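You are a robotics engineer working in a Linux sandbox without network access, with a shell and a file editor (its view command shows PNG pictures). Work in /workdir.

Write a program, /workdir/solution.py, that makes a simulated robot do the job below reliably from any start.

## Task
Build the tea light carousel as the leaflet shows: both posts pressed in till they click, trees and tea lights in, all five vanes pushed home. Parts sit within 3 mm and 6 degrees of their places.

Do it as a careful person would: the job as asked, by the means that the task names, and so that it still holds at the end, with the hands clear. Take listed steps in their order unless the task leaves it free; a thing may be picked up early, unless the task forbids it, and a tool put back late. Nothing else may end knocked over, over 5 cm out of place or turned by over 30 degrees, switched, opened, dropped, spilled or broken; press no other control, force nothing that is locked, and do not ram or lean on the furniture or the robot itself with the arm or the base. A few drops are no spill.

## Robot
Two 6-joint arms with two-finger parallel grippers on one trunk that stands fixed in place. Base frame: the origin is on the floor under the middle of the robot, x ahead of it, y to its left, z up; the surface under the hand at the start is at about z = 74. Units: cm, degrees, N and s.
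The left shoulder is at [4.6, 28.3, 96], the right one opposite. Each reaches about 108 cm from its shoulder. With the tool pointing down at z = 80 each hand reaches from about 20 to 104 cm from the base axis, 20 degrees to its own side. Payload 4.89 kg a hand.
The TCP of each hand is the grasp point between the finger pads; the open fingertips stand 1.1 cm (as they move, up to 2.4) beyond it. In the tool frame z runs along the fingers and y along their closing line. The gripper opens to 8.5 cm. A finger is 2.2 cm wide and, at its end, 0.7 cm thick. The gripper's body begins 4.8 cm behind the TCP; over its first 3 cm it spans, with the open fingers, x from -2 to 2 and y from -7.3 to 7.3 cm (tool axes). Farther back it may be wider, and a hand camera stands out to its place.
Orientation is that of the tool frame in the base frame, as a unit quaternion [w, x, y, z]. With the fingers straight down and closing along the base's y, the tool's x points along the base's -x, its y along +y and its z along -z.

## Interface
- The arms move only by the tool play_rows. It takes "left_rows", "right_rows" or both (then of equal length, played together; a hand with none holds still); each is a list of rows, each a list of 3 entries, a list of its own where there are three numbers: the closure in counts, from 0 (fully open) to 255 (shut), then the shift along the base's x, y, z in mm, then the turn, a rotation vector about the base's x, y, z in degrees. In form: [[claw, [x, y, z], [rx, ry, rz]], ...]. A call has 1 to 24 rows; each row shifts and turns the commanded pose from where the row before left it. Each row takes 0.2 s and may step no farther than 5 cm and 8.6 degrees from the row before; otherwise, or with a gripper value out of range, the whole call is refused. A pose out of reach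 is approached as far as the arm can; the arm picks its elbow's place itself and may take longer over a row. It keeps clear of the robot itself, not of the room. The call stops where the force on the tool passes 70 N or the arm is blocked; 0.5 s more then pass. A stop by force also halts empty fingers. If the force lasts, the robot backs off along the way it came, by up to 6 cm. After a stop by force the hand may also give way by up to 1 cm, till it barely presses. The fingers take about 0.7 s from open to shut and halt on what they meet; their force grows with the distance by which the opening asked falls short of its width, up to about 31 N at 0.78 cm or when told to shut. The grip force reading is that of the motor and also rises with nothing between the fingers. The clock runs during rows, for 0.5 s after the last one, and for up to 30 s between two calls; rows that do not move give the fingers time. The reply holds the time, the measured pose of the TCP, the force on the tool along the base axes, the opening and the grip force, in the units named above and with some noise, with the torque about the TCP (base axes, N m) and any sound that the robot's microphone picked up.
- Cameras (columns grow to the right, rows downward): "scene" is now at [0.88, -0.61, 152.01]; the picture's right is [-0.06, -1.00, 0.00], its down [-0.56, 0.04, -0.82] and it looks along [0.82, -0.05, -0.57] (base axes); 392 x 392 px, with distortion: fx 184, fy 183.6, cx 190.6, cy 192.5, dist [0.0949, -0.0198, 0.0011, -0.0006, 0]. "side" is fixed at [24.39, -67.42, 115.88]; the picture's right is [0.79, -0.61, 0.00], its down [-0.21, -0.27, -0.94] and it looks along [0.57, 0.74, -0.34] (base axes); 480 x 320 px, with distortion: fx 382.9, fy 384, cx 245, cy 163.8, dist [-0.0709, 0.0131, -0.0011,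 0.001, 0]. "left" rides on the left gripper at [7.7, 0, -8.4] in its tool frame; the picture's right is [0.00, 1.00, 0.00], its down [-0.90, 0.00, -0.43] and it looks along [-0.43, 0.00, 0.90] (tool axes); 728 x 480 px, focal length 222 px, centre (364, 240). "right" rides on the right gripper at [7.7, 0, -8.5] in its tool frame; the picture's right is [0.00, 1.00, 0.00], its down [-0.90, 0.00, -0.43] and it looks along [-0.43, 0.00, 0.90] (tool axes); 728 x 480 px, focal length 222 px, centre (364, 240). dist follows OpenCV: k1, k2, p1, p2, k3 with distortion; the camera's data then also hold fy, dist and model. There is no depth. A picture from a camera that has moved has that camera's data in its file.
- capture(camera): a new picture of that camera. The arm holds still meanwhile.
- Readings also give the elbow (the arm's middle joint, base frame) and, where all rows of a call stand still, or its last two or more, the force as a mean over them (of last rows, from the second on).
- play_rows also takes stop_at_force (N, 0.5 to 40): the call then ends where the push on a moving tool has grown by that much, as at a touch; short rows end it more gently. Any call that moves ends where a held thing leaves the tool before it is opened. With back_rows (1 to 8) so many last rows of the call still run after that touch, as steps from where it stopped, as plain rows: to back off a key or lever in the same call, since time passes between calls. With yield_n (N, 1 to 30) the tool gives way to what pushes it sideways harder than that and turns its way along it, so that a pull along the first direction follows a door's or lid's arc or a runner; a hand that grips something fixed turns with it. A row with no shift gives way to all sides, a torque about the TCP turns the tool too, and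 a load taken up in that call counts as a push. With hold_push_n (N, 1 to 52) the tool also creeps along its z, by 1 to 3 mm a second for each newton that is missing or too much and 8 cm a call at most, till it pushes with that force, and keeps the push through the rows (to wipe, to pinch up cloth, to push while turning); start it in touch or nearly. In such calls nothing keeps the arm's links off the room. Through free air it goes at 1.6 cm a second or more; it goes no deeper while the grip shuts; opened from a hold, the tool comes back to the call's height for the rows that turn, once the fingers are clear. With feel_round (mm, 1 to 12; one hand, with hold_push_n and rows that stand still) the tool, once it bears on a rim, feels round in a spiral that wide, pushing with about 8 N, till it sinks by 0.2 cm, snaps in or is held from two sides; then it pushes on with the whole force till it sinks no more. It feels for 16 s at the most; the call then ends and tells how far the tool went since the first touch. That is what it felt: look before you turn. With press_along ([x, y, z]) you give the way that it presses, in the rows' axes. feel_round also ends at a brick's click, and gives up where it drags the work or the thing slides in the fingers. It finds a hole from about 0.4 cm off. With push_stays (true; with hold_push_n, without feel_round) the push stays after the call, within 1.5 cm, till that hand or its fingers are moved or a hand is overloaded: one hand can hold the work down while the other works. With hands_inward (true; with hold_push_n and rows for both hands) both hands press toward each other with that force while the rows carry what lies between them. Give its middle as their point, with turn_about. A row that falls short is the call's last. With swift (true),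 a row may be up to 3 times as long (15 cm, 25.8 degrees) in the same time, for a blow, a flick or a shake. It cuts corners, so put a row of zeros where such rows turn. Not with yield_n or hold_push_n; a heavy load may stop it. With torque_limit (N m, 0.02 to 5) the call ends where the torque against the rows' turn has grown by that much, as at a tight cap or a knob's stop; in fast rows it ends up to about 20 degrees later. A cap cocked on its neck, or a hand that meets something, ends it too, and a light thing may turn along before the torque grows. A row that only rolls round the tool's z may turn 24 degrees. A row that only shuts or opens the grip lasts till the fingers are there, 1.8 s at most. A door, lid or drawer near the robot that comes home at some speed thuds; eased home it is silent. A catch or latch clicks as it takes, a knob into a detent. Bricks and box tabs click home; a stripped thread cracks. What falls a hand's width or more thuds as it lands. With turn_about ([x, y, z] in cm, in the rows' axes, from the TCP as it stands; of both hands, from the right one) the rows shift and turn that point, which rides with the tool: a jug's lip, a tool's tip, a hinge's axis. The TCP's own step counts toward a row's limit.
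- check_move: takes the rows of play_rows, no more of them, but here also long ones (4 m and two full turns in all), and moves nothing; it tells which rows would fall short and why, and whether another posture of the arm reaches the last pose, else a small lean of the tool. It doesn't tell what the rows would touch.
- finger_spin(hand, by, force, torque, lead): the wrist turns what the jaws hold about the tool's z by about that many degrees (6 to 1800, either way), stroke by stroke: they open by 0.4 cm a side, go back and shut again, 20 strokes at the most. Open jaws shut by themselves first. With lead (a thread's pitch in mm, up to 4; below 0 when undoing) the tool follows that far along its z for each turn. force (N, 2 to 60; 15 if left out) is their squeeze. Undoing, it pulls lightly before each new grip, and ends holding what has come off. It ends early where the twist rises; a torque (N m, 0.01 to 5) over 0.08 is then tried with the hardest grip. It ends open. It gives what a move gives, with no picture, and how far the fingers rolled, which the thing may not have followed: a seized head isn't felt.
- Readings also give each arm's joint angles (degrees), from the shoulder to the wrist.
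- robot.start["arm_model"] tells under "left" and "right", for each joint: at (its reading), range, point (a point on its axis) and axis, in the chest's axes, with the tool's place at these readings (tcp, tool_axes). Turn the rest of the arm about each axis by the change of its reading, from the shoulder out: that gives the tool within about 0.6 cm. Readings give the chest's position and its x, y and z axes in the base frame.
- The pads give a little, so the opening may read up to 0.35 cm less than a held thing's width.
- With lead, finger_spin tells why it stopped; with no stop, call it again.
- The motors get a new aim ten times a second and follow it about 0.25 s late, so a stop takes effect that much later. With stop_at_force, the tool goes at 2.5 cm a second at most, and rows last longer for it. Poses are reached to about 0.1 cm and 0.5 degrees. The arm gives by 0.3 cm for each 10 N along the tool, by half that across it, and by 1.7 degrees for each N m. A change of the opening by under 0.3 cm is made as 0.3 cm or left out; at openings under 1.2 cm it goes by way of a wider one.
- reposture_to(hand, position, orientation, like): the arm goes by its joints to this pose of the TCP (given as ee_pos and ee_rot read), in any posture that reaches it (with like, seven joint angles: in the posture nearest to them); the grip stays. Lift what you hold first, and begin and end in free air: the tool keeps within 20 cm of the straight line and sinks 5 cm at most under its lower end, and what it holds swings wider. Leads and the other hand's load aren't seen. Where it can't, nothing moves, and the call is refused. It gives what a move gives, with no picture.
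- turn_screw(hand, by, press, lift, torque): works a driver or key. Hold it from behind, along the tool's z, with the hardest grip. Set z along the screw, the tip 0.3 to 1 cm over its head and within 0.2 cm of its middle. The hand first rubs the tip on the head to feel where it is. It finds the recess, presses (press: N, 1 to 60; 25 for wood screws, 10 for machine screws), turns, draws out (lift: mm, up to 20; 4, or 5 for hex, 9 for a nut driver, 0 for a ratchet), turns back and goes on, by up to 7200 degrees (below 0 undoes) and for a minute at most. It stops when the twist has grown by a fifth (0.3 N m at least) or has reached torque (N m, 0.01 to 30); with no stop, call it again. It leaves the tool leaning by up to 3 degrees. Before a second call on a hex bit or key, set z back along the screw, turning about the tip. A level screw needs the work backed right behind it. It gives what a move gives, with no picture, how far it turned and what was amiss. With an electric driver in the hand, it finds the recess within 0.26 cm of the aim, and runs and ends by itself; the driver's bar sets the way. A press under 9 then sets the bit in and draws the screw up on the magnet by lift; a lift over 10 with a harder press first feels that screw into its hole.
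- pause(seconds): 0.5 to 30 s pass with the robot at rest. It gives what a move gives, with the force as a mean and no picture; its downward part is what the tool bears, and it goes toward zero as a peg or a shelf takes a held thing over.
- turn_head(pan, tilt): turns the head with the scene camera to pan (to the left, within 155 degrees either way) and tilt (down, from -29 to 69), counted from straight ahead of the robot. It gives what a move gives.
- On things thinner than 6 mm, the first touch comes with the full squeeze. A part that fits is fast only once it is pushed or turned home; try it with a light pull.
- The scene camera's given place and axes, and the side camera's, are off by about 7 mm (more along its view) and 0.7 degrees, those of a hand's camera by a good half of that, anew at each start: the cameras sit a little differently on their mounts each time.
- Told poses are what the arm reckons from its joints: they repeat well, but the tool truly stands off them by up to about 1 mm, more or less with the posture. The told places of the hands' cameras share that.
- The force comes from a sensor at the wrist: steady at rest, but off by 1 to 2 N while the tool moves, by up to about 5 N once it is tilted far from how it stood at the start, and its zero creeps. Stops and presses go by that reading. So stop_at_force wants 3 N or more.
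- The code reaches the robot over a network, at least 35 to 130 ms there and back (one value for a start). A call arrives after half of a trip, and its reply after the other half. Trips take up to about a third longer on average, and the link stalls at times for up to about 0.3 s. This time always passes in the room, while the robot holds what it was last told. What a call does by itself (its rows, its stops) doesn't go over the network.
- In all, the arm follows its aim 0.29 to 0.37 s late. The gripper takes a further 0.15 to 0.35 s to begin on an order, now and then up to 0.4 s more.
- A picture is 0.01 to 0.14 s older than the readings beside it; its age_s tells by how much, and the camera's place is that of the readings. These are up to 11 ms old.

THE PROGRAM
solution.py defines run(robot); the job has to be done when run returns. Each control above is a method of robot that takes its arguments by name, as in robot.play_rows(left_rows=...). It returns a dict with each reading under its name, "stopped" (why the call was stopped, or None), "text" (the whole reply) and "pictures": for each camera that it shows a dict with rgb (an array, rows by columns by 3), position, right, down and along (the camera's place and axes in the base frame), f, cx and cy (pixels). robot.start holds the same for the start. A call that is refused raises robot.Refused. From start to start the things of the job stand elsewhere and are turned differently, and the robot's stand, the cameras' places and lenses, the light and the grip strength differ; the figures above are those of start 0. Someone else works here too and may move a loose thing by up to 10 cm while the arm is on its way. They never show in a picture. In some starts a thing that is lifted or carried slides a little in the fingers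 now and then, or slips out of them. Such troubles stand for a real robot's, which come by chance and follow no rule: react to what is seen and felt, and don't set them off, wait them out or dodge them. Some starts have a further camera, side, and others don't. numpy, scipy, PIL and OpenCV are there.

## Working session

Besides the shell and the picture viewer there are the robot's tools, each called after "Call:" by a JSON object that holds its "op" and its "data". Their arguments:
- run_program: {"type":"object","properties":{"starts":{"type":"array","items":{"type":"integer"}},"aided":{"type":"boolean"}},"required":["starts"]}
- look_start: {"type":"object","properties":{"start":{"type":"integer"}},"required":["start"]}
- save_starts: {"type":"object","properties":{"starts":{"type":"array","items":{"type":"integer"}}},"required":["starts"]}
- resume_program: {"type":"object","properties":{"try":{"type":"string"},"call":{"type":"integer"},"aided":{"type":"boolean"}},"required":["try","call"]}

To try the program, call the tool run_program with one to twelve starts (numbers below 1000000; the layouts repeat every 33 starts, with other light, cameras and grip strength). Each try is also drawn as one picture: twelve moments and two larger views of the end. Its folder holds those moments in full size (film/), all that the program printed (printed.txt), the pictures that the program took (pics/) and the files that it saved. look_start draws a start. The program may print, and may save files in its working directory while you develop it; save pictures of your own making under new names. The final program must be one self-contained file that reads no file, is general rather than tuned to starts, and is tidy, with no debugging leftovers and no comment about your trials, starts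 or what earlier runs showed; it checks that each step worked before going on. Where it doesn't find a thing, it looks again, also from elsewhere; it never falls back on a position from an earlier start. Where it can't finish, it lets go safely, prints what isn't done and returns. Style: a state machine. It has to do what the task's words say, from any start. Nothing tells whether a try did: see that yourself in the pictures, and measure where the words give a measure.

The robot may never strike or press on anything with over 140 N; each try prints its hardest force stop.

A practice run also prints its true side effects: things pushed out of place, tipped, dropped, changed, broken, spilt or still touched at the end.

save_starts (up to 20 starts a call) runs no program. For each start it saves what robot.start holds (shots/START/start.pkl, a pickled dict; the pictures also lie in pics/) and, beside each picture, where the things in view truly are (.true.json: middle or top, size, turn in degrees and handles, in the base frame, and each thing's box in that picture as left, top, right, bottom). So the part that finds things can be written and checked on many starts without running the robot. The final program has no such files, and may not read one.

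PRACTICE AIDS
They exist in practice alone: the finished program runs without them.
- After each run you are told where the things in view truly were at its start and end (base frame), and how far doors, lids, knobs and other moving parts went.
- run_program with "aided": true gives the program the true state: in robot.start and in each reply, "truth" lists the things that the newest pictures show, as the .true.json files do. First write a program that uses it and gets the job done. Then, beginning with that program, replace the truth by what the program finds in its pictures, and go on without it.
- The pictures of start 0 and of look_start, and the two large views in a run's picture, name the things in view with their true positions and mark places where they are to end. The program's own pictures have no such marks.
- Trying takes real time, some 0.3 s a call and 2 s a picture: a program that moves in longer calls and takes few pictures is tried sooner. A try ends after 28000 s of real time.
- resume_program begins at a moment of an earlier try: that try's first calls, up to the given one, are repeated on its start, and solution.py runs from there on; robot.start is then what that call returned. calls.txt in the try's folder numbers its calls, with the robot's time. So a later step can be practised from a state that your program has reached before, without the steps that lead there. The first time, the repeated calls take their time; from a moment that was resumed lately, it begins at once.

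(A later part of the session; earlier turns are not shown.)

```bash
cd /workdir; ls; ls src | head -150; wc -l src/[a-h]_*.py
```

```text
__pycache__
final_v1.py.txt
final_v2.py.txt
pics
runs
shots
solution.py
src
src_bak10
src_bak11
src_bak12
src_bak13
src_bak7
src_bak8
src_bak9
start0
v
a_head.py
b_shapes.py
c_view.py
d_find.py
dev.py
e1.py
e2.py
e3.py
e4.py
e5.py
e6.py
e7.py
e8.py
e9.py
e_room.py
f_arm.py
g_plan.py
geo.py
h_job.py
lg.sh
mk.sh
mont.py
o_19.py
o_19b.py
o_lib.py
pr.sh
rep.py
show.py
sub.py
t1.py
t_a.py
t_al.py
t_b.py
t_b27.py
t_bear.py
t_cal.py
t_cal2.py
t_cal3.py
t_col.py
t_creep.py
t_end.py
t_end_more.py
t_f1.py
t_find.py
t_g1.py
t_g2.py
t_geo.py
t_h.py
t_h2.py
t_h3.py
t_hub2.py
t_ik.py
t_ik2.py
t_ins.py
t_l1.py
t_l2.py
t_lay.py
t_level.py
t_nudge.py
t_off.py
t_off2.py
t_out.py
t_pf.py
t_plan.py
t_push.py
t_r31.py
t_rack.py
t_rad.py
t_reach.py
t_route.py
t_route2.py
t_short.py
t_shove.py
t_sup.py
t_survey.py
t_sw.py
t_tab.py
t_tail.py
t_tilt.py
t_v2.py
t_v3.py
t_v4.py
t_v5.py
t_vane.py
t_vane2.py
t_x.py
t_yaw.py
x10.py
x11.py
x12.py
x13.py
x2.py
x3.py
x4.py
x5.py
x6.py
x7.py
x8.py
x9.py
x_lib.py
x_lib2.py
x_lib3.py
z_debug.py
   172 src/a_head.py
   304 src/b_shapes.py
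   282 src/c_view.py
   148 src/d_find.py
   163 src/e_room.py
   256 src/f_arm.py
   305 src/g_plan.py
   858 src/h_job.py
  2488 total
```

```bash
cd /workdir/src; cat h_job.py | sed -n 1,520p
```

```text
# --------------------------------------------------------------------------- the job

MAX_SETBACKS = 10          # in a row, without a further part going home
MAX_PUSHES = 7             # on one vane
MAX_NUDGES = 3             # of the hub
MAX_STEPS, MAX_BINDS = 50, 8    # of a vane's tab on its way into the slot
TAB_STEP = 0.125
OVERVIEWS = ((55, 32, 106), (62, 20, 112), (50, 42, 112))
SURVEY_SPOTS = ((-18, 38), (-2, 33), (-2, 17), (-18, 20), (-18, 3), (-2, 2))
SURVEY_SHIFTS = ((0, 0, 30), (5, 6, 27), (-5, -4, 27))
SEARCH_ORDER = ("turntable", "bridge", "hub", "vane", "tree", "light", "post", "spindle")
PLAY = {"base": ((0.4, 0.4, 0.1), 0.03, 3.0), "turntable": (0.1, 0.5, 10.0),
        "spindle": (0.02, 0.3, 0.1), "hub": ((0.35, 0.35, 0.1), 3.0, 10.0)}
SLIPS = [frame(turn([0, angle, 0]), (x, 0, z)) for angle in (0, -10, 10) for x in (0, -0.6, 0.6) for z in (0, -0.6, 0.6)]
PEG_NUDGES = 0.13 * np.array(sorted(((i + j / 2, 0.87 * j) for i in range(-5, 6) for j in range(-2, 3)),
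                                    key=lambda nudge: np.hypot(nudge[0] / 2.3 - 0.03, nudge[1]))[:23])
TAB_SWEEPS = ((0.05, -0.02, 0.0), (0.02, -0.04, 0.0), (0.3, -0.03, -0.45), (0.3, 0.12, -0.45), (0.45, -0.18, -0.45))    # top, aside, bottom
DART_AIMS = (0.04, -0.08, 0.2, -0.2, 0.34)    # over the middle of the slot
DART_PATH = ((0.0, 0.0), (0.17, 0.0), (0.33, 0.0), (0.5, 0.35), (0.65, 0.8), (0.75, 1.25))    # depth, share of the hub's lean taken out
HUB_LEAN = 5.5             # the most that the hub leans in its play
HUB_OFFSET = 0.2           # how far off the base's axis it may be left
VANE_GAP = 48.0            # the angle from a vane to where the fingertips can reach the hub's rim
SHUT_TIPS = lattice(np.linspace(-PAD_HALF, PAD_HALF, 9), np.linspace(-0.72, 0.72, 7), fingertip(0) - np.linspace(0, 1, 11))
DELICATE = ("light", "vane")                  # parts that bear only a very light push
SHORTFALLS = {"tree": 0.35, "post": 0.45}     # a part that stops farther than this from its seat has missed it; else 0.3
LEAD_IN = 0.25             # the gap from which a part is felt into its seat
SLOT_BEARING = -58.0       # where the next slot is turned to
HANDY_BEARING = -90.0      # the middle of the right arm's range round the hub
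LAST_BEARINGS = (-18.0, -90.0, -162.0)    # where the leaflet shows vanes


class State(Enum):
    FIND_BOARD = auto()    # take a first look over the table
    SURVEY = auto()        # take pictures of the whole board
    IDENTIFY = auto()      # find the base and the loose parts in them
    CALIBRATE = auto()     # find out how the cameras sit on the hands
    CHOOSE = auto()        # settle on the next part, its seat, the arm and the grasp
    AIM = auto()           # measure where the seat is
    FIND = auto()          # measure where the part is
    SHOVE = auto()         # slide a part that cannot be gripped into the open
    PICK = auto()          # grip the part and lift it
    TRANSPORT = auto()     # take it to just before its seat
    ALIGN = auto()         # line it up by a picture of both
    INSERT = auto()        # feel it into the seat
    PRESS = auto()         # press a post in till it clicks
    FIND_SLOT = auto()     # slide a vane's tab over the hub till it sinks into the slot
    DART = auto()          # put the last vane's tab into its slot and right the hub, in one move
    EASE_IN = auto()       # push the tab on, giving way wherever it binds
    WITHDRAW = auto()      # draw it back for another try
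    AIM_ANEW = auto()      # measure the hub again, which a touch turns
    TURN_HUB = auto()      # turn the hub by the held vane, and push that home
    RELEASE = auto()       # let go and draw back
    PRESS_ON_TOP = auto()  # press a post that the grip could not
    CHECK = auto()         # see whether the part sits in its place
    PUSH_HOME = auto()     # push in a vane that the fitting of later ones has jolted
    GAUGE = auto()         # measure how far the vanes stand out of their slots
    INSPECT = auto()       # see whether all parts still sit in their places
    CENTRE_HUB = auto()    # nudge the hub back to the middle, if the pushes have left it aside in its play
    AFTER_DROP = auto()    # draw the empty fingers back from a part that has slipped out
    RECOVER = auto()       # get ready for a fresh look after a setback
    FINISH = auto()        # let go, get the hands out of the way and report
    DONE = auto()


class Job:
    """The state machine; each state is the method of its name, which gives the next state."""

    def __init__(self, robot):
        self.robot, self.room = robot, Room()
        self.arms = [Arm(robot, hand, self.room) for hand in HANDS]
        self.seats = leaflet()
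        self.base, self.hub = self.seats[0], self.seats[-1].bearer
        self.part = self.seat = self.plan = self.spin = self.aimed = self.unloaded = None
        self.views = []
        self.calibrated = False
        self.setbacks = self.misses = self.record = self.nudges = 0

    def run(self, state=State.FIND_BOARD):
        while state is not State.DONE:
            state = self.step(state)

    def step(self, state):
        try:
            return getattr(self, state.name.lower())()
        except (Setback, self.robot.Refused, np.linalg.LinAlgError) as setback:
            print(f"{state.name}: {setback}")
            self.setbacks += 1
            if isinstance(setback, Dropped):
                self.arm.held = None
            if self.setbacks > MAX_SETBACKS + 2:
                return State.DONE if state is State.FINISH else State.FINISH
            return State.AFTER_DROP if isinstance(setback, Dropped) else State.RECOVER

    # ----------------------------------------------------------------------- helpers

    def use(self, arm):
        """Makes arm the working one, with the other out of its way."""
        if arm is not self.arm:
            self.arm.park()
            self.arm = arm

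    def loose(self, kind=None):
        built = self.base.load()
        return [part for part in self.room.parts if part not in built and kind in (None, part.kind)]

    def can_grip(self, part):
        return bool(cheapest(Plan(arm, part) for arm in self.arms))

    def forget(self, part):
        self.room.parts = self.room.others(part)

    def refit(self, seat, parts, views, prior, spins=(0,), sigmas=WIDE, least=RECOGNISED):
        """Fits some parts as one with a seat's part, whose load moves along; gives the share of their edges that are seen."""
        pose = seat.part.pose
        shape = Group([Thing(part.kind, inverse(pose) @ part.pose) for part in parts])
        pose, support = best_fit(shape, [pose @ yawed(angle) for angle in spins], views, prior, sigmas, self.room.others(*parts))
        if support > least:
            seat.move(pose)
        return support

    def locate(self, seat, views):
        """Measures where a part that bears others is; tells whether it was seen."""
        parts, play = seat.body(), leeway(*PLAY[seat.kind])
        if seat is not self.hub:
            return self.refit(seat, parts, views, play) > RECOGNISED
        support = self.refit(seat, parts, views, play, range(-36, 36, 12), least=GLIMPSED)
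        if 1 < len(parts) <= len(seat.borne):
            if support < 0.55:    # it may have spun farther
                support = max(support, self.refit(seat, parts, views, play, range(36, 324, 12), least=max(support + 0.05, GLIMPSED)))
            if support > RECOGNISED:
                self.refit(seat, [seat.part], views, leeway(0.15, 1.5, 0.7), sigmas=WIDE[2:])
        return support > RECOGNISED

    def level_hub(self, share=1.0):
        """Takes the hub, which leans in its play, to be that much nearer to upright."""
        pose = self.hub.part.pose
        self.hub.move(blend(pose, yawed(heading(pose[:3, 0]), (*self.base.part.pose[:2, 3], pose[2, 3])), share))

    def locate_bearer(self, seat, views):
        """Measures the base and what bears a seat, unless that is the spindle, hidden under the hub."""
        seen = self.locate(self.base, views)
        if seat.bearer is self.base or (seat.kind == "hub" and seat.part):
            return seen
        return self.locate(seat.bearer, views)

    def measure_seat(self):
        """Takes a close look at the seat's mouth and notes where its bearer is; tells whether that was seen."""
        arm, seat = self.arm, self.seat
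        spots = carry(seat.drawn(seat.depth), [(-POST_SPAN, 0, 0), (POST_SPAN, 0, 0)] if seat.kind == "bridge" else [(0, 0, 0)])
        views = arm.look(spots, 17.0, skip=seat.bearer.body(), slant=55.0 if seat.kind in ("hub", "vane") else 38.0)
        if arm.held:
            arm.held.pose = arm.pose @ arm.in_hand
        seen = self.locate_bearer(seat, views)
        self.aimed = seat.bearer.part.pose
        return seen

    def look_at(self, part, farther=0.0):
        slant = 55.0 if part.kind in ("post", "spindle", "hub") else 38.0
        return self.arm.look(part.middle[None], 12.5 + 0.9 * np.linalg.norm(part.half) + farther, skip=[part], slant=slant)

    def reach_round(self, grasp):
        """Takes the open fingers to a grasp; tells whether they got near enough to it."""
        arm = self.arm
        if arm.feel(grasp, 0.4, 6.0):
            return True
        if 0.3 < apart(arm.pose, grasp)[0] < 0.9:    # a finger has landed on something beside the part
            arm.play([backed(arm.pose, 0.2)])
            arm.grip(HOLDS[self.part.kind].width + 0.2)
            arm.feel(grasp, 0.15, 6.0)
        return apart(arm.pose, grasp)[0] < (0.6 if self.room.bump_cost(grasp) else 0.3)

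    def weigh_up_grip(self, view):
        """Measures how the held part sits between the pads: as it was gripped, unless the picture clearly says otherwise."""
        arm = self.arm
        pads = backed(view.tool, 0.7 - fingertip(arm.width))
        in_pads = inverse(pads) @ view.tool @ arm.as_gripped
        shape, others = Group([Thing(self.part.kind, in_pads)]), self.room.others(self.part)
        pose, support = fit(shape, pads, [view], leeway((0.04, 0.02, 0.03), (0.3, 0.25), 0.3, pads), FINE, others)
        for shift, tip, starts, margin in ((0.12, 3.0, SLIPS[:1], 0.05), (0.25, 8.0, SLIPS, 0.12)):
            if support < CERTAIN + 0.05 or (self.misses and len(starts) == 1):
                prior = leeway((shift, 0.02, shift), (tip / 8, tip), tip / 8, pads)
                fits = (fit(shape, pads, [view], prior, WIDE[1:], others, pads @ slip) for slip in starts)
                slipped, backing = max(fits, key=lambda result: result[1])
                if backing > max(support + margin, RECOGNISED):
                    pose, support = slipped, backing
                    arm.as_gripped = inverse(view.tool) @ pose @ in_pads
        arm.in_hand = inverse(view.tool) @ pose @ in_pads if support > 0.3 else arm.as_gripped
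        self.part.pose = view.tool @ arm.in_hand

    def tool_at(self, gap):
        """The tool's pose that puts the held part that far before its seat."""
        return self.seat.drawn(gap) @ self.spin @ inverse(self.arm.in_hand)

    def shortfall(self):
        """How far the held part still is from its seat."""
        arm, seat = self.arm, self.seat
        self.part.pose, goal = arm.pose @ arm.in_hand, seat.goal
        if seat.kind == "tree" and seat.bearer:    # the turntable tips under the push
            turntable = seat.bearer.part
            tip = np.concatenate([0.015 * UP, unit(np.cross(UP, (goal - turntable.pose)[:3, 3]))])
            tipped = [nudged(turntable.pose, angle * tip) for angle in (0, 4, 8)]
            pose, support = best_fit(turntable.shape, tipped, [arm.picture()], leeway(0.07, 2.0), WIDE[2:], self.room.others(turntable))
            goal = (pose if support > 0.55 else tipped[-1]) @ seat.place
        return seat.way_out @ (self.part.pose - goal)[:3, 3]

    def aim_tab(self, by):
        """Aims the held vane's tab off by that much, taking the vane to have tipped between the pads."""
        _, sideways, upward = by @ self.seat.goal[:3, :3]
        grip = frame(None, (VANE_GRIP, 0, 0))
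        change = frame(turn([0, -np.degrees(upward / VANE_GRIP), 0]), (0, -sideways, 0))
        self.arm.in_hand = self.arm.in_hand @ grip @ change @ inverse(grip)

    def present_tab(self, off):
        """Brings the held vane's tab to just before its slot, aimed off by that much; tells whether it met nothing."""
        arm = self.arm
        self.aim_tab(off)
        hover, lead_in = (self.tool_at(self.seat.depth + gap) for gap in (HOVER, LEAD_IN))
        free = arm.arrive(line(arm.aim, hover, 0.5) + line(hover, lead_in, 0.4), touch=4.0)
        self.unloaded = arm.force
        return free

    def step_tab(self, inward, across=0 * UP):
        """Moves the held vane's tab by one small step along its slot and across it."""
        gap = self.seat.way_out @ (self.arm.aim @ self.arm.in_hand - self.seat.goal)[:3, 3]
        self.aim_tab(across)
        self.arm.play([self.tool_at(gap - inward)], still=2)

    def load_on_tab(self):
        """The force with which the hub pushes the held vane back, and the one across the slot."""
        force = self.arm.force - self.unloaded
        push = force @ self.seat.way_out
        return push, force - push * self.seat.way_out

    def let_go(self):
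        """Opens the fingers a little and draws them back."""
        arm = self.arm
        arm.held = None
        arm.relax()
        arm.grip(max(arm.width, HOLDS[self.part.kind].width) + SLACK)
        arm.slide(backed(arm.aim, APPROACH))

    def pushes_on(self, seat):
        """Each arm's best push on the outer end of a post or a vane."""
        end = (VANE_LENGTH + 3, 0, 0) if seat.kind == "vane" else (POST_LENGTH + 3) * UP
        return [Push(arm, seat.part, carry(seat.part.pose, end), -3 * seat.way_out, seat.kind == "vane") for arm in self.arms]

    def get_ready(self, pushes):
        """Takes the shut fingers to the start of the easiest of some pushes, and gives that."""
        for push in sorted(pushes, key=lambda push: push.cost + (push.arm is not self.arm)):
            if np.isfinite(push.cost):
                self.use(push.arm)
                self.arm.grip(0)
                if self.arm.travel(push.tool):
                    return push
        raise Setback(f"the {pushes[0].part.kind} cannot be reached for a push")

    def sits_home(self, seat, views):
        """Looks for a seat's part near its place. Gives whether it is there, and its pose unless it was not seen."""
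        part, others = seat.part, self.room.others(seat.part)
        play = leeway((0.1, 0.1, 0.005), 0.05) if seat.kind == "light" else leeway(0.06, 1.5)
        pose, support = fit(part.shape, seat.rest, views, play, WIDE[2:], others)
        if not seat.home or support < 0.5:
            elsewhere, backing = settle(part.kind, part.pose, views, others)
            if backing > support + 0.07:
                pose, support = elsewhere, backing
        return support > RECOGNISED and seat.holds(pose), pose if support > RECOGNISED else None

    def verify(self, seat):
        """Takes a close look at a seat's part, and tells whether it is home. If not, it is noted as loose or lost."""
        part = seat.part
        for farther in (0.0, 5.0):
            views = self.look_at(part, farther)
            self.locate_bearer(seat, views)
            home, pose = self.sits_home(seat, views)
            if home:
                seat.home, part.pose = True, seat.rest if seat.tight else pose
                return True
        seat.home = False
        if pose is None:
            self.forget(part)
        else:
            part.pose = pose
        if pose is None or seat.kind != "vane" or seat.misfit(pose)[0] > SLOT_DEPTH:
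            seat.vacate()
        return False

    def gauge_vanes(self):
        """Looks at the hub from above, and notes which of the fitted vanes stand out of their slots."""
        hub, others = self.hub.part, self.room.others
        views = self.arm.look(hub.middle[None], 21.0, skip=self.hub.load(), slant=30.0)
        supports = {seat: 0.0 for seat in self.hub.borne if seat.part}
        for seat in supports:
            seat.part.pose = seat.rest
        self.locate(self.base, views)
        seen = self.locate(self.hub, views)
        for _ in range(2):
            for seat in supports:
                guesses = [shifted(seat.rest, out * seat.way_out) for out in (0.0, 0.5, 1.0)]
                prior = leeway((0.3, 0.1, 0.1), (2.0, 1.5), 1.0, seat.rest)
                seat.part.pose, supports[seat] = best_fit(seat.part.shape, guesses, views, prior, WIDE[2:], others(seat.part))
            hub.pose = fit(hub.shape, hub.pose, views, leeway(0.15, 0.05), WIDE[2:], others(hub))[0]
        if not seen and max(supports.values(), default=0.0) <= 0.55 and not self.verify(self.hub):
            return
        for seat, support in supports.items():
            allowed = min(0.13 + 0.03 * max(seat.pushes, self.nudges), 0.22) if len(supports) == len(self.hub.borne) else 0.35
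            seat.home = support > 0.55 and seat.standout < allowed
        for seat, support in supports.items():
            if support <= 0.55:
                self.verify(seat)

    # ----------------------------------------------------------------------- finding things

    def find_board(self):
        self.views = []
        for arm in self.arms:
            arm.park()
        for arm in self.arms:
            self.use(arm)
            places = np.roll(OVERVIEWS, -self.setbacks, 0) * [1, arm.side, 1]
            views = arm.picture_from([frame(tool_turn(0, 10), place) for place in places])
            arm.eye.balance(views)
            self.views += views
        if not self.room.find_board(self.views):
            raise Setback("the board was not found")
        return State.SURVEY

    def survey(self):
        self.views = []
        dx, dy, height = SURVEY_SHIFTS[self.setbacks % len(SURVEY_SHIFTS)]
        for arm in sorted(self.arms, key=lambda arm: arm is not self.arm):
            self.use(arm)
            arm.set_fingers(FULL_WIDTH)
            R, views = tool_turn(-10 * arm.side, 15), []
            for x, y in SURVEY_SPOTS:
                pose = frame(R, carry(self.room.board.pose, (x + dx, (y + dy) * arm.side, height)) - R @ MOUNT[:3, 3])
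                views += arm.picture_from([shifted(pose, (-back, 0, up)) for back in (0, 4, 9, 15) for up in (0, 4, 8)])
            arm.eye.balance(views)
            self.views += views
        return State.IDENTIFY

    def identify(self):
        room, views = self.room, self.views
        votes = room.votes_round_board(views, 19.0, 46.0)
        if not self.calibrated:
            room.map_clutter(views)
            self.base.part = Thing("base", self.spot_base(votes))
            room.parts = [self.base.part]
            for kind in ("tree", "post"):
                room.identify(kind, 2, votes, views)
            return State.CALIBRATE
        self.follow_base(votes)
        for part in self.loose():
            self.forget(part)
            if room.settle(part, nearest(views, part.middle)) > CERTAIN and room.could_hold(part):
                room.parts.append(part)
        missing = []
        for kind in SEARCH_ORDER:
            count = sum(seat.kind == kind and not seat.part for seat in self.seats) - len(self.loose(kind))
            if count and kind == "spindle":
                for view in views:
                    view.overlook(room.board, [part for part in room.parts if part.kind in ("bridge", "vane")])
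                votes = room.votes_round_board(views, 19.0, 46.0)
            if count and len(room.identify(kind, count, votes, views)) < count:
                missing.append(kind)
        for seat in self.seats:
            if not seat.part and seat.bearer.part and seat.kind != "post":
                seat.part = next((part for part in self.loose(seat.kind) if seat.holds(part.pose)), None)
                seat.home = bool(seat.part)
        if missing and self.setbacks < 2:
            raise Setback("not found: " + ", ".join(missing))
        return State.CHOOSE

    def spot_base(self, votes):
        """The base's rough pose: the one among the places of its colours that shows the most of its edges."""
        fits = [fit(SHAPES["base"], pose, nearest(self.views, pose[:3, 3]), leeway(0.7, 0.03, 4.0), WIDE)
                for pose in islice(votes.search("base"), 3)]
        pose, support = max(fits, key=lambda result: result[1], default=(None, 0.0))
        if support < 0.15:
            raise Setback("the base was not found")
        return frame(pose[:3, :3], (*pose[:2, 3], self.room.mat + BASE_RISE))

    def follow_base(self, votes):
        """Makes sure where the base is, also if it has been moved."""
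        before = self.base.part.pose
        if self.locate(self.base, nearest(self.views, before[:3, 3])):
            return
        for pose in islice(votes.search("base"), 5):
            turned = wrap(heading(pose[:3, 0]) - heading(before[:3, 0]), 180)
            self.base.move(frame(turn([0, 0, turned]) @ before[:3, :3], (*pose[:2, 3], before[2, 3])))
            if self.locate(self.base, nearest(self.views, pose[:3, 3])):
                return
        self.base.move(before)
        raise Setback("the base was not found")

    def calibrate(self):
        base, heights = self.base.part, []
        for arm in sorted(self.arms, key=lambda arm: arm is not self.arm):
            self.use(arm)
            views = arm.look(carry(base.pose, [UP / 2]), 18.0, count=5, skip=[base], slant=30.0, rolling=True)
            arm.eye.mount = MOUNT.copy()
            if len(views) < 4 or fit_mount(arm.eye, [base], views) < RECOGNISED:
                arm.eye.mount = MOUNT.copy()
                raise Setback("the base did not show as it should")
            heights.append(base.pose[2, 3])
        self.room.table = np.mean(heights) - BASE_RISE - MAT_RISE
        self.room.find_board(self.views)
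        self.room.map_clutter(self.views)
        self.room.parts = [base]
        self.calibrated = self.base.home = True
        return State.IDENTIFY

    # ----------------------------------------------------------------------- planning

    def choose(self):
        seats = [seat for seat in self.seats if not seat.home]
        if not seats:
            return State.INSPECT
        seat, proud = seats[0], [seat for seat in seats if seat.part]
        if seat.kind == "vane":
            handiest = min(seats, key=lambda seat: abs(wrap(seat.bearing - HANDY_BEARING)))
            seat = max(proud, key=lambda seat: seat.standout, default=handiest)
        if self.setbacks >= MAX_SETBACKS or seat.pushes >= MAX_PUSHES:
            return State.FINISH
        if seat.part:
            self.seat = seat
            seat.pushes += 1
            if seat.pushes % 4 and cheapest(self.pushes_on(seat)):
                return State.PUSH_HOME
            self.plan = cheapest(Plan(arm, seat.part, seat) for arm in self.arms)
        else:
            self.plan = self.plan_for([seat] if seat.kind == "vane" else [other for other in seats if other.kind == seat.kind])
        if not self.plan and seat.kind == "vane" and abs(wrap(SLOT_BEARING - seat.bearing)) > 20:
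            self.plan = self.plan_to_turn(seat)
        if not self.plan:
            self.part = next((part for part in self.loose(seat.kind) if not self.can_grip(part)), None)
            if not self.part:
                raise Setback(f"there is no way to fit a {seat.kind}")
            self.use(min(self.arms, key=lambda arm: np.linalg.norm(arm.kinematics.shoulder - self.part.middle)))
            return State.FIND
        self.use(self.plan.arm)
        self.part, self.seat, self.misses = self.plan.part, self.plan.seat, 0
        return State.AIM if self.seat.bearer else State.FIND

    def plan_for(self, seats):
        """Pairs the loose parts with some like seats and gives a plan for the hardest pair that has one."""
        parts = self.loose(seats[0].kind)
        if not parts:
            raise Setback(f"no {seats[0].kind} was found")
        plans = [[cheapest(Plan(arm, part, seat) for arm in self.arms) for seat in seats] for part in parts]
        costs = np.array([[plan.cost if plan else 1e3 for plan in row] for row in plans])
        for i, j in sorted(zip(*linear_sum_assignment(costs)), key=lambda pair: -costs[pair]):
            plan = plans[i][j] or self.plan_a_detour(parts[i], seats)
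            if plan:
                return plan
        return None

    def plan_a_detour(self, part, seats):
        """A plan that puts a part down where it can be gripped in a way that suits one of the seats."""
        if all(np.isinf(delivery_strain(arm, part, HOLDS[part.kind].poses, seat)).all() for arm in self.arms for seat in seats):
            return None
        pose = part.pose
        for place in resting_places(self.room, part):
            first = cheapest(Plan(arm, part, place) for arm in self.arms)
            if first:
                part.pose = place.goal
                second = cheapest(Plan(arm, part, seat) for arm in self.arms for seat in seats)
                part.pose = pose
                if second:
                    return first
        return None

    def plan_to_turn(self, wanted):
        """A plan to grip the fitted vane that can bring the wanted slot farthest toward the arm."""
        sense = np.sign(wrap(SLOT_BEARING - wanted.bearing))
        fitted = sorted((seat for seat in wanted.bearer.borne if seat.part), key=lambda seat: sense * wrap(seat.bearing - HANDY_BEARING))
        return next(filter(None, (cheapest([Plan(self.arms[1], seat.part, seat)]) for seat in fitted)), None)

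    # ----------------------------------------------------------------------- fitting one part

    def aim(self):
        seat, self.views = self.seat, []
        if self.measure_seat():
            return State.PICK if seat.part else State.FIND
        if seat.kind != "vane":
            raise Setback(f"the {seat.bearer.kind} is not where it was")
        self.setbacks += 1
        return State.GAUGE

    def find(self):
        part = self.part
        expected = Thing(part.kind, part.pose)
        for farther in (0.0, 4.0):
            self.views = self.look_at(part, farther)
            support = self.room.settle(part, self.views)
            if support > 0.58 and self.room.could_hold(part):
                return State.PICK if self.plan else State.SHOVE
            if support < 0.35:
                break
        self.forget(part)
        self.room.phantoms.append(expected)
        raise Setback(f"the {part.kind} is not where it was")

    def shove(self):
        part, rest = self.part, self.part.pose
        self.setbacks += 1
        if self.can_grip(part):
            return State.CHOOSE
        for spot, way in shoves(self.room, part):
            pushes = [Push(arm, part, spot, way) for arm in self.arms]
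            part.pose = shifted(rest, way)
            helps = cheapest(pushes) and self.can_grip(part)
            part.pose = rest
            if helps:
                start, arm = self.get_ready(pushes).tool, self.arm
                arm.feel(shifted(start, way), 0.3, 10.0)
                back = shifted(arm.pose, -0.7 * unit(way))
```

```bash
cd /workdir/src; cat h_job.py | sed -n 520,860p
```

```text
                back = shifted(arm.pose, -0.7 * unit(way))
                part.pose = shifted(rest, (back - start)[:3, 3])
                arm.arrive(line(arm.aim, back, 0.4) + line(back, shifted(back, APPROACH * UP), 1.0))
                self.room.settle(part, self.look_at(part, 3.0))
                return State.CHOOSE
        raise Setback(f"the {part.kind} cannot be gripped where it lies")

    def pick(self):
        arm, part, seat, hold = self.arm, self.part, self.seat, HOLDS[self.part.kind]
        plan = cheapest([Plan(arm, part, seat)])
        if not plan:
            self.setbacks += 1
            return State.CHOOSE
        part.pose = plan.pose
        arm.set_fingers(hold.width + SLACK)
        if not arm.travel(backed(part.pose @ plan.grasp, APPROACH)):
            raise Setback(f"there is no clear way to the {part.kind}")
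        view, others = arm.picture(), self.room.others(part)
        if fit(part.shape, part.pose, [view], leeway(0.1, 1.0), FINE, others)[1] < 0.35:
            if not seat.part:
                self.forget(part)
            raise Setback(f"the {part.kind} is no longer there")
        part.pose = fit(part.shape, part.pose, self.views + [view], leeway(0.1, 1.0), FINE, others)[0]
        grasp = part.pose @ plan.grasp
        if not self.reach_round(grasp):
            self.room.bumps.append(grasp)
            self.let_go()
            raise Setback(f"the fingers met something on their way to the {part.kind}")
        arm.grip(hold.closed)
        if not hold.least < arm.width < hold.width + 0.35:
            self.let_go()
            raise Setback(f"the fingers did not close on the {part.kind} as they should")
        arm.held = part
        arm.in_hand = arm.as_gripped = shifted(inverse(plan.grasp), carry(inverse(arm.pose), grasp[:3, 3]) * [1, 0, 1])
        if seat.part:
            self.spin = np.eye(4)
            return State.TURN_HUB
        near_seat = seat.bearer and np.linalg.norm(part.middle - carry(seat.goal, part.centre)) < 2.5
        way = (seat.depth + HOVER) * seat.way_out if near_seat else 2.5 * UP
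        arm.slide(shifted(arm.aim, way), 0.5)
        self.weigh_up_grip(arm.picture())
        return State.TRANSPORT

    def transport(self):
        arm, seat = self.arm, self.seat
        spins = HOLDS[seat.kind].spins
        spins = spins[::len(spins) // seat.symmetry]
        grasps = spins @ inverse(arm.in_hand)
        rolls = arm.kinematics.solve(seat.goal @ grasps)[0][:, 5] - arm.kinematics.solve(arm.aim)[0][5]
        costs = delivery_strain(arm, self.part, grasps, seat, give=0.25) + np.abs(rolls) / 200
        for index in np.argsort(costs)[:min(4, np.isfinite(costs).sum())]:
            self.spin = spins[index]
            if arm.travel(self.tool_at(seat.depth + HOVER + 1.5)):
                return State.ALIGN
        raise Setback(f"there is no clear way for the {seat.kind}")

    def align(self):
        arm, seat = self.arm, self.seat
        arm.slide(self.tool_at(seat.depth + HOVER), 0.5)
        view = arm.picture()
        self.weigh_up_grip(view)
        if seat.bearer and seat.kind != "hub":
            shift = 0.1 if self.misses and seat.kind != "vane" else 0.03
            seat.bearer.move(self.aimed)
            parts = [seat.bearer.part] if seat.kind == "vane" else seat.bearer.body()
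            if self.refit(seat.bearer, parts, [view], leeway((shift, shift, 0.008), 0.15, 0.5), sigmas=WIDE[2:]) < 0.3:
                raise Setback(f"the {seat.bearer.kind} is not where it was")
        if seat.bearer is not self.hub:
            return State.INSERT
        return State.DART if all(slot.part or slot is seat for slot in self.hub.borne) else State.FIND_SLOT

    def insert(self):
        arm, seat = self.arm, self.seat
        closing = self.tool_at(0)[:3, 1]
        nudges = (PEG_NUDGES + arm.bias) @ [np.cross(closing, seat.way_out), closing]
        if seat.kind == "tree" and seat.bearer:    # the hole moves outward as the turntable tips under the push
            nudges += 0.07 * yawed(seat.bearing)[:3, 0]
        gaps = (seat.depth + HOVER, seat.depth + LEAD_IN, -1.2)
        hover, lead_in, beyond = (shifted(self.tool_at(gap), nudges[self.misses]) for gap in gaps)
        arm.clicked = False
        if arm.arrive(line(arm.aim, hover, 0.5) + line(hover, lead_in, 0.4), touch=4.0):
            if seat.kind in DELICATE:
                arm.probe(beyond, 0.1, arm.force)
            else:
                arm.feel(beyond, 0.15, 4.0)
        short, before = self.shortfall(), np.inf
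        allowed = SHORTFALLS.get(seat.kind, 0.3) + kept_off(seat.kind, inverse(arm.in_hand)) / 2
        while allowed < short < before - 0.1 and seat.kind not in ("tree", *DELICATE):    # it may only have grazed the rim
            arm.feel(beyond, 0.15, 9.0 if short < seat.depth - 0.25 else 4.0)
            short, before = self.shortfall(), short
        if not seat.bearer:
            return State.RELEASE
        if short < allowed:
            arm.bias += 0.7 * PEG_NUDGES[self.misses]
            return State.PRESS if seat.kind == "post" else State.RELEASE
        if short > seat.depth + 0.35:    # the part is farther from the camera than it seemed to be
            sight = (self.part.pose - arm.pose @ arm.eye.mount)[:3, 3]
            arm.as_gripped = inverse(arm.pose) @ shifted(self.part.pose, sight * (seat.depth - short) / (sight @ seat.way_out))
        arm.slide(shifted(arm.aim, (max(seat.depth - short, 0) + HOVER) * seat.way_out), 0.4)
        self.misses += 1
        if self.misses == len(nudges):
            raise Setback(f"the {seat.kind} does not go in")
        return State.ALIGN

    def press(self):
        arm = self.arm
        for pose in line(arm.aim, shifted(arm.aim, -1.8 * self.seat.way_out), 0.2):
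            if not arm.clicked:
                arm.play([pose], still=2)
        return State.RELEASE

    def find_slot(self):
        arm, seat = self.arm, self.seat
        height, aside, bottom = TAB_SWEEPS[self.misses]
        rise = HUB_RADIUS * max(np.radians(HUB_LEAN) - seat.way_out[2], 0) * (bottom < 0)    # of the slot, as the hub leans from the push
        if not self.present_tab((height + rise) * UP + aside * np.cross(UP, seat.way_out)):
            return State.WITHDRAW
        rim = None
        for _ in range(MAX_STEPS):
            depth, (push, across) = seat.depth - self.shortfall(), self.load_on_tab()
            if depth > (0.62 if rim is None else min(rim + 0.17, 0.83)) or across @ UP > 2.2:
                return State.EASE_IN
            if push > LIGHT_PUSH:
                rim, height = depth, height - 0.06
                if height < bottom:
                    break
                self.step_tab(-0.04 * (push > 1.8), -0.06 * UP)
                continue
            if rim is None and depth < 0.05:    # still in free air, so the arm's own error can be trimmed
                arm.aim = blend(arm.aim, arm.pose, 0.5)
            self.step_tab(TAB_STEP)
        return State.WITHDRAW

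    def dart(self):
        arm, seat, leaning = self.arm, self.seat, self.hub.part.pose
        if not self.present_tab(DART_AIMS[self.misses] * seat.goal[:3, 2]):
            return State.WITHDRAW
        start, poses = arm.aim, []
        for depth, share in DART_PATH:    # the vanes on the low side of a leaning hub creep out as long as it is touched
            self.hub.move(leaning)
            self.level_hub(share)
            poses.append(self.tool_at(seat.depth - depth))
        arm.play(poses, still=2)
        if self.load_on_tab()[0] < LIGHT_PUSH:
            return State.EASE_IN
        arm.play(line(arm.aim, start, 0.2))
        self.hub.move(leaning)
        return State.WITHDRAW

    def ease_in(self):
        binds = 0
        for _ in range(MAX_STEPS):
            short, (push, across) = self.shortfall(), self.load_on_tab()
            if short < -1.0:    # the tab has passed the hub by
                break
            if push < LIGHT_PUSH:
                self.step_tab(TAB_STEP)
                continue
            if binds == MAX_BINDS or (short < 0.3 and np.linalg.norm(across) < 1.2):
                return State.TURN_HUB if short < 0.3 else State.WITHDRAW
            binds += 1
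            give = min(0.06 * np.linalg.norm(across), 0.12)
            if give < 0.05:
                self.level_hub(0.35)
            self.step_tab(-0.04 * (push > 1.8), give * unit(across))
        return State.WITHDRAW

    def withdraw(self):
        arm, seat = self.arm, self.seat
        clear = shifted(arm.aim, max(seat.depth + LEAD_IN - self.shortfall(), 0) * seat.way_out)
        arm.arrive(line(arm.aim, clear, 0.08) + line(clear, shifted(clear, (HOVER - LEAD_IN) * seat.way_out), 0.3))
        self.misses += 1
        if self.misses == len(TAB_SWEEPS):
            raise Setback("the vane does not go in")
        return State.AIM_ANEW

    def aim_anew(self):
        self.hub.move(self.aimed)
        if not self.measure_seat():
            raise Setback("the hub is not where it was")
        return State.TRANSPORT

    def turn_hub(self):
        arm, seat, hub = self.arm, self.seat, self.hub
        seat.part, seat.home, self.part.pose = self.part, True, seat.goal
        self.level_hub()
        turns = np.arange(-99, 100, 3)
        hubs = np.array([hub.part.pose @ yawed(angle) for angle in turns])
        tools = hubs @ seat.place @ inverse(arm.in_hand)
        steps = np.array([backed(tools, by) for by in (0, APPROACH)])
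        blocked = turns[np.isinf(strain(arm, steps, HOLDS["vane"].width + SLACK, hub.load())) & (turns != 0)]
        limits = blocked[blocked < 0].max(initial=-102) + 3, blocked[blocked > 0].min(initial=102) - 3
        wishes = [wrap(SLOT_BEARING - slot.bearing) for slot in hub.borne if not slot.home]
        wishes = wishes or sorted((wrap(bearing - seat.bearing) for bearing in LAST_BEARINGS), key=abs)
        angle = np.clip(min(wishes, key=lambda wish: abs(wish - np.clip(wish, *limits))), *limits)
        poses = line(arm.aim, self.tool_at(0), 0.2, 1.5)
        for pose in line(hub.part.pose, hub.part.pose @ yawed(angle), 1.0, 3.0):
            hub.move(pose)
            poses.append(self.tool_at(0))
        arm.play(poses, still=2)
        arm.probe(self.tool_at(-0.9), 0.12, arm.force)
        arm.play(line(arm.aim, shifted(arm.pose, 0.33 * seat.way_out), 0.1))
        return State.RELEASE

    def release(self):
        self.let_go()
        if not self.seat.bearer:
            self.setbacks += 1
            return State.CHOOSE
        return State.CHECK

    def check(self):
        seat = self.seat
        seat.part, self.part.pose = self.part, seat.rest
        seat.home = seat.kind == "post" and self.arm.clicked
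        if not seat.home and not self.verify(seat):
            raise Setback(f"the {seat.kind} is not in its place")
        if seat.kind == "post" and not self.arm.clicked and not seat.pushes:
            return State.PRESS_ON_TOP
        fitted = len(self.base.load())
        self.setbacks = 0 if fitted > self.record else self.setbacks + 1
        self.record = max(self.record, fitted)
        jolted = seat.kind == "vane" and self.misses and not all(slot.part for slot in self.hub.borne)
        return State.GAUGE if jolted else State.CHOOSE

    def press_on_top(self):
        start, arm = self.get_ready(self.pushes_on(self.seat)).tool, self.arm
        arm.clicked = False
        for force in (20.0, 30.0, 40.0):
            if not arm.clicked:
                arm.feel(shifted(start, -6.0 * UP), 0.25, force)
        arm.slide(start)
        if not arm.clicked:
            print("the post took a full push without a click")
        self.seat.pushes += 1
        return State.CHECK

    def push_home(self):
        seat, balls = self.seat, gripper_balls(0)
        start = self.get_ready(self.pushes_on(seat)).tool
        arm, goal = self.arm, shifted(start, -4.6 * seat.way_out)
        poses = line(arm.aim, goal, 0.1)
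        gaps = np.array([seat.part.clearance(carry(pose, balls[:, :3]), balls[:, 3]).min() for pose in poses])
        arm.slide(poses[np.argmax(gaps < 0.4)], 0.4)
        rest, limit = arm.force, LIGHT_PUSH + 0.3 * min(seat.pushes - 1, 3)
        arm.probe(goal, 0.08, rest)
        rise = seat.goal[:3, :3] @ (0, 0.6, 0.4)    # a sagging vane jams in its slot till its tip is raised
        arm.play(line(arm.aim, shifted(arm.aim, rise + 0.04 * seat.way_out), 0.12), still=2)
        arm.probe(shifted(goal, rise), 0.08, rest, limit)
        arm.play(line(arm.aim, shifted(arm.aim, 0.7 * seat.way_out), 0.08))
        arm.arrive(line(arm.aim, start, 0.5) + line(start, shifted(start, APPROACH * UP), 1.0))
        return State.GAUGE

    def gauge(self):
        fitted = len(self.base.load())
        self.gauge_vanes()
        if len(self.base.load()) < fitted:
            raise Setback("a fitted part has come off")
        return State.CENTRE_HUB if all(seat.home for seat in self.seats) else State.CHOOSE

    # ----------------------------------------------------------------------- the end, and setbacks

    def inspect(self):
        views = self.arm.look(carry(self.base.part.pose, circle(4.0, 2.5, 4)), 24.0, skip=[self.base.part], slant=55.0)
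        if not self.locate(self.base, views):
            return State.SURVEY
        for seat in self.seats:
            if seat.part and seat.kind == "turntable":
                self.locate(seat, views)
            elif seat.part and seat.kind in ("tree", "light") and not self.sits_home(seat, views)[0]:
                self.verify(seat)
        if self.hub.part:
            self.gauge_vanes()
        if not all(seat.part for seat in self.seats):
            return State.SURVEY
        return State.CENTRE_HUB if all(seat.home for seat in self.seats) else State.CHOOSE

    def centre_hub(self):
        hub = self.hub.part
        off = (hub.middle - self.base.part.pose[:3, 3]) * [1, 1, 0]
        if np.linalg.norm(off) < HUB_OFFSET or self.nudges == MAX_NUDGES:
            return State.FINISH
        self.nudges += 1
        out = max((yawed(seat.bearing + VANE_GAP)[:3, 0] for seat in self.hub.borne), key=lambda way: way @ off)
        pushes = [Push(arm, hub, hub.middle + (HUB_RADIUS + 1.9) * out + 0.55 * UP, -1.9 * out) for arm in self.arms]
        start, arm = self.get_ready(pushes).tool, self.arm
        poses = line(start, shifted(start, -2.2 * out), 0.02)
        touch = poses[np.argmax([hub.clearance(carry(pose, SHUT_TIPS)).min() < 0 for pose in poses])]
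        arm.slide(shifted(touch, 0.4 * out), 0.3)
        arm.play(line(arm.aim, shifted(arm.aim, (touch - arm.pose)[:3, 3] - (off @ out) * out), 0.1), still=2)
        arm.arrive(line(arm.aim, start, 0.3) + line(start, shifted(start, APPROACH * UP), 1.0))
        return State.GAUGE

    def recover(self):
        arm = self.arm
        if arm.cornered and arm.edge_out() and arm.held:
            return State.TRANSPORT
        if not self.calibrated:
            return State.FIND_BOARD if self.setbacks < MAX_SETBACKS else State.FINISH
        if arm.held and self.seat.part is arm.held:
            return State.RELEASE
        if arm.held:
            grasps = HOLDS[self.part.kind].spins @ inverse(arm.in_hand)
            places = [place for place in resting_places(self.room, self.part)
                      if np.isfinite(delivery_strain(arm, self.part, grasps, place)).any()]
            if not places:
                return State.FINISH
            self.seat, self.misses = places[(self.setbacks - 1) % len(places)], 0
            return State.TRANSPORT
        if self.setbacks >= MAX_SETBACKS:
            return State.FINISH
        return State.INSPECT if self.seats[2].part and self.setbacks == 1 else State.SURVEY

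    def after_drop(self):
        part, seat = self.part, self.seat
        part.pose = self.arm.pose @ self.arm.in_hand
        self.let_go()
        if seat.bearer and seat.misfit(part.pose)[0] < seat.depth + HOVER + 0.5:
            return State.CHECK
        self.forget(part)
        return State.RECOVER

    def finish(self):
        undone = [seat.kind for seat in self.seats[1:] if not seat.home]
        print("not fitted: " + ", ".join(undone) if undone else "the carousel is built")
        arm = self.arm
        if arm.held:
            middle = carry(arm.aim @ arm.in_hand, arm.held.centre)
            for spot in roomy_spots(self.room, arm.held):
                if arm.travel(shifted(arm.aim, spot + 12 * UP - middle)):
                    break
            arm.feel(shifted(arm.aim, -25 * UP), 0.3, 4.0)
            self.let_go()
        arm.park()
        return State.DONE


def run(robot):
    Job(robot).run()
```

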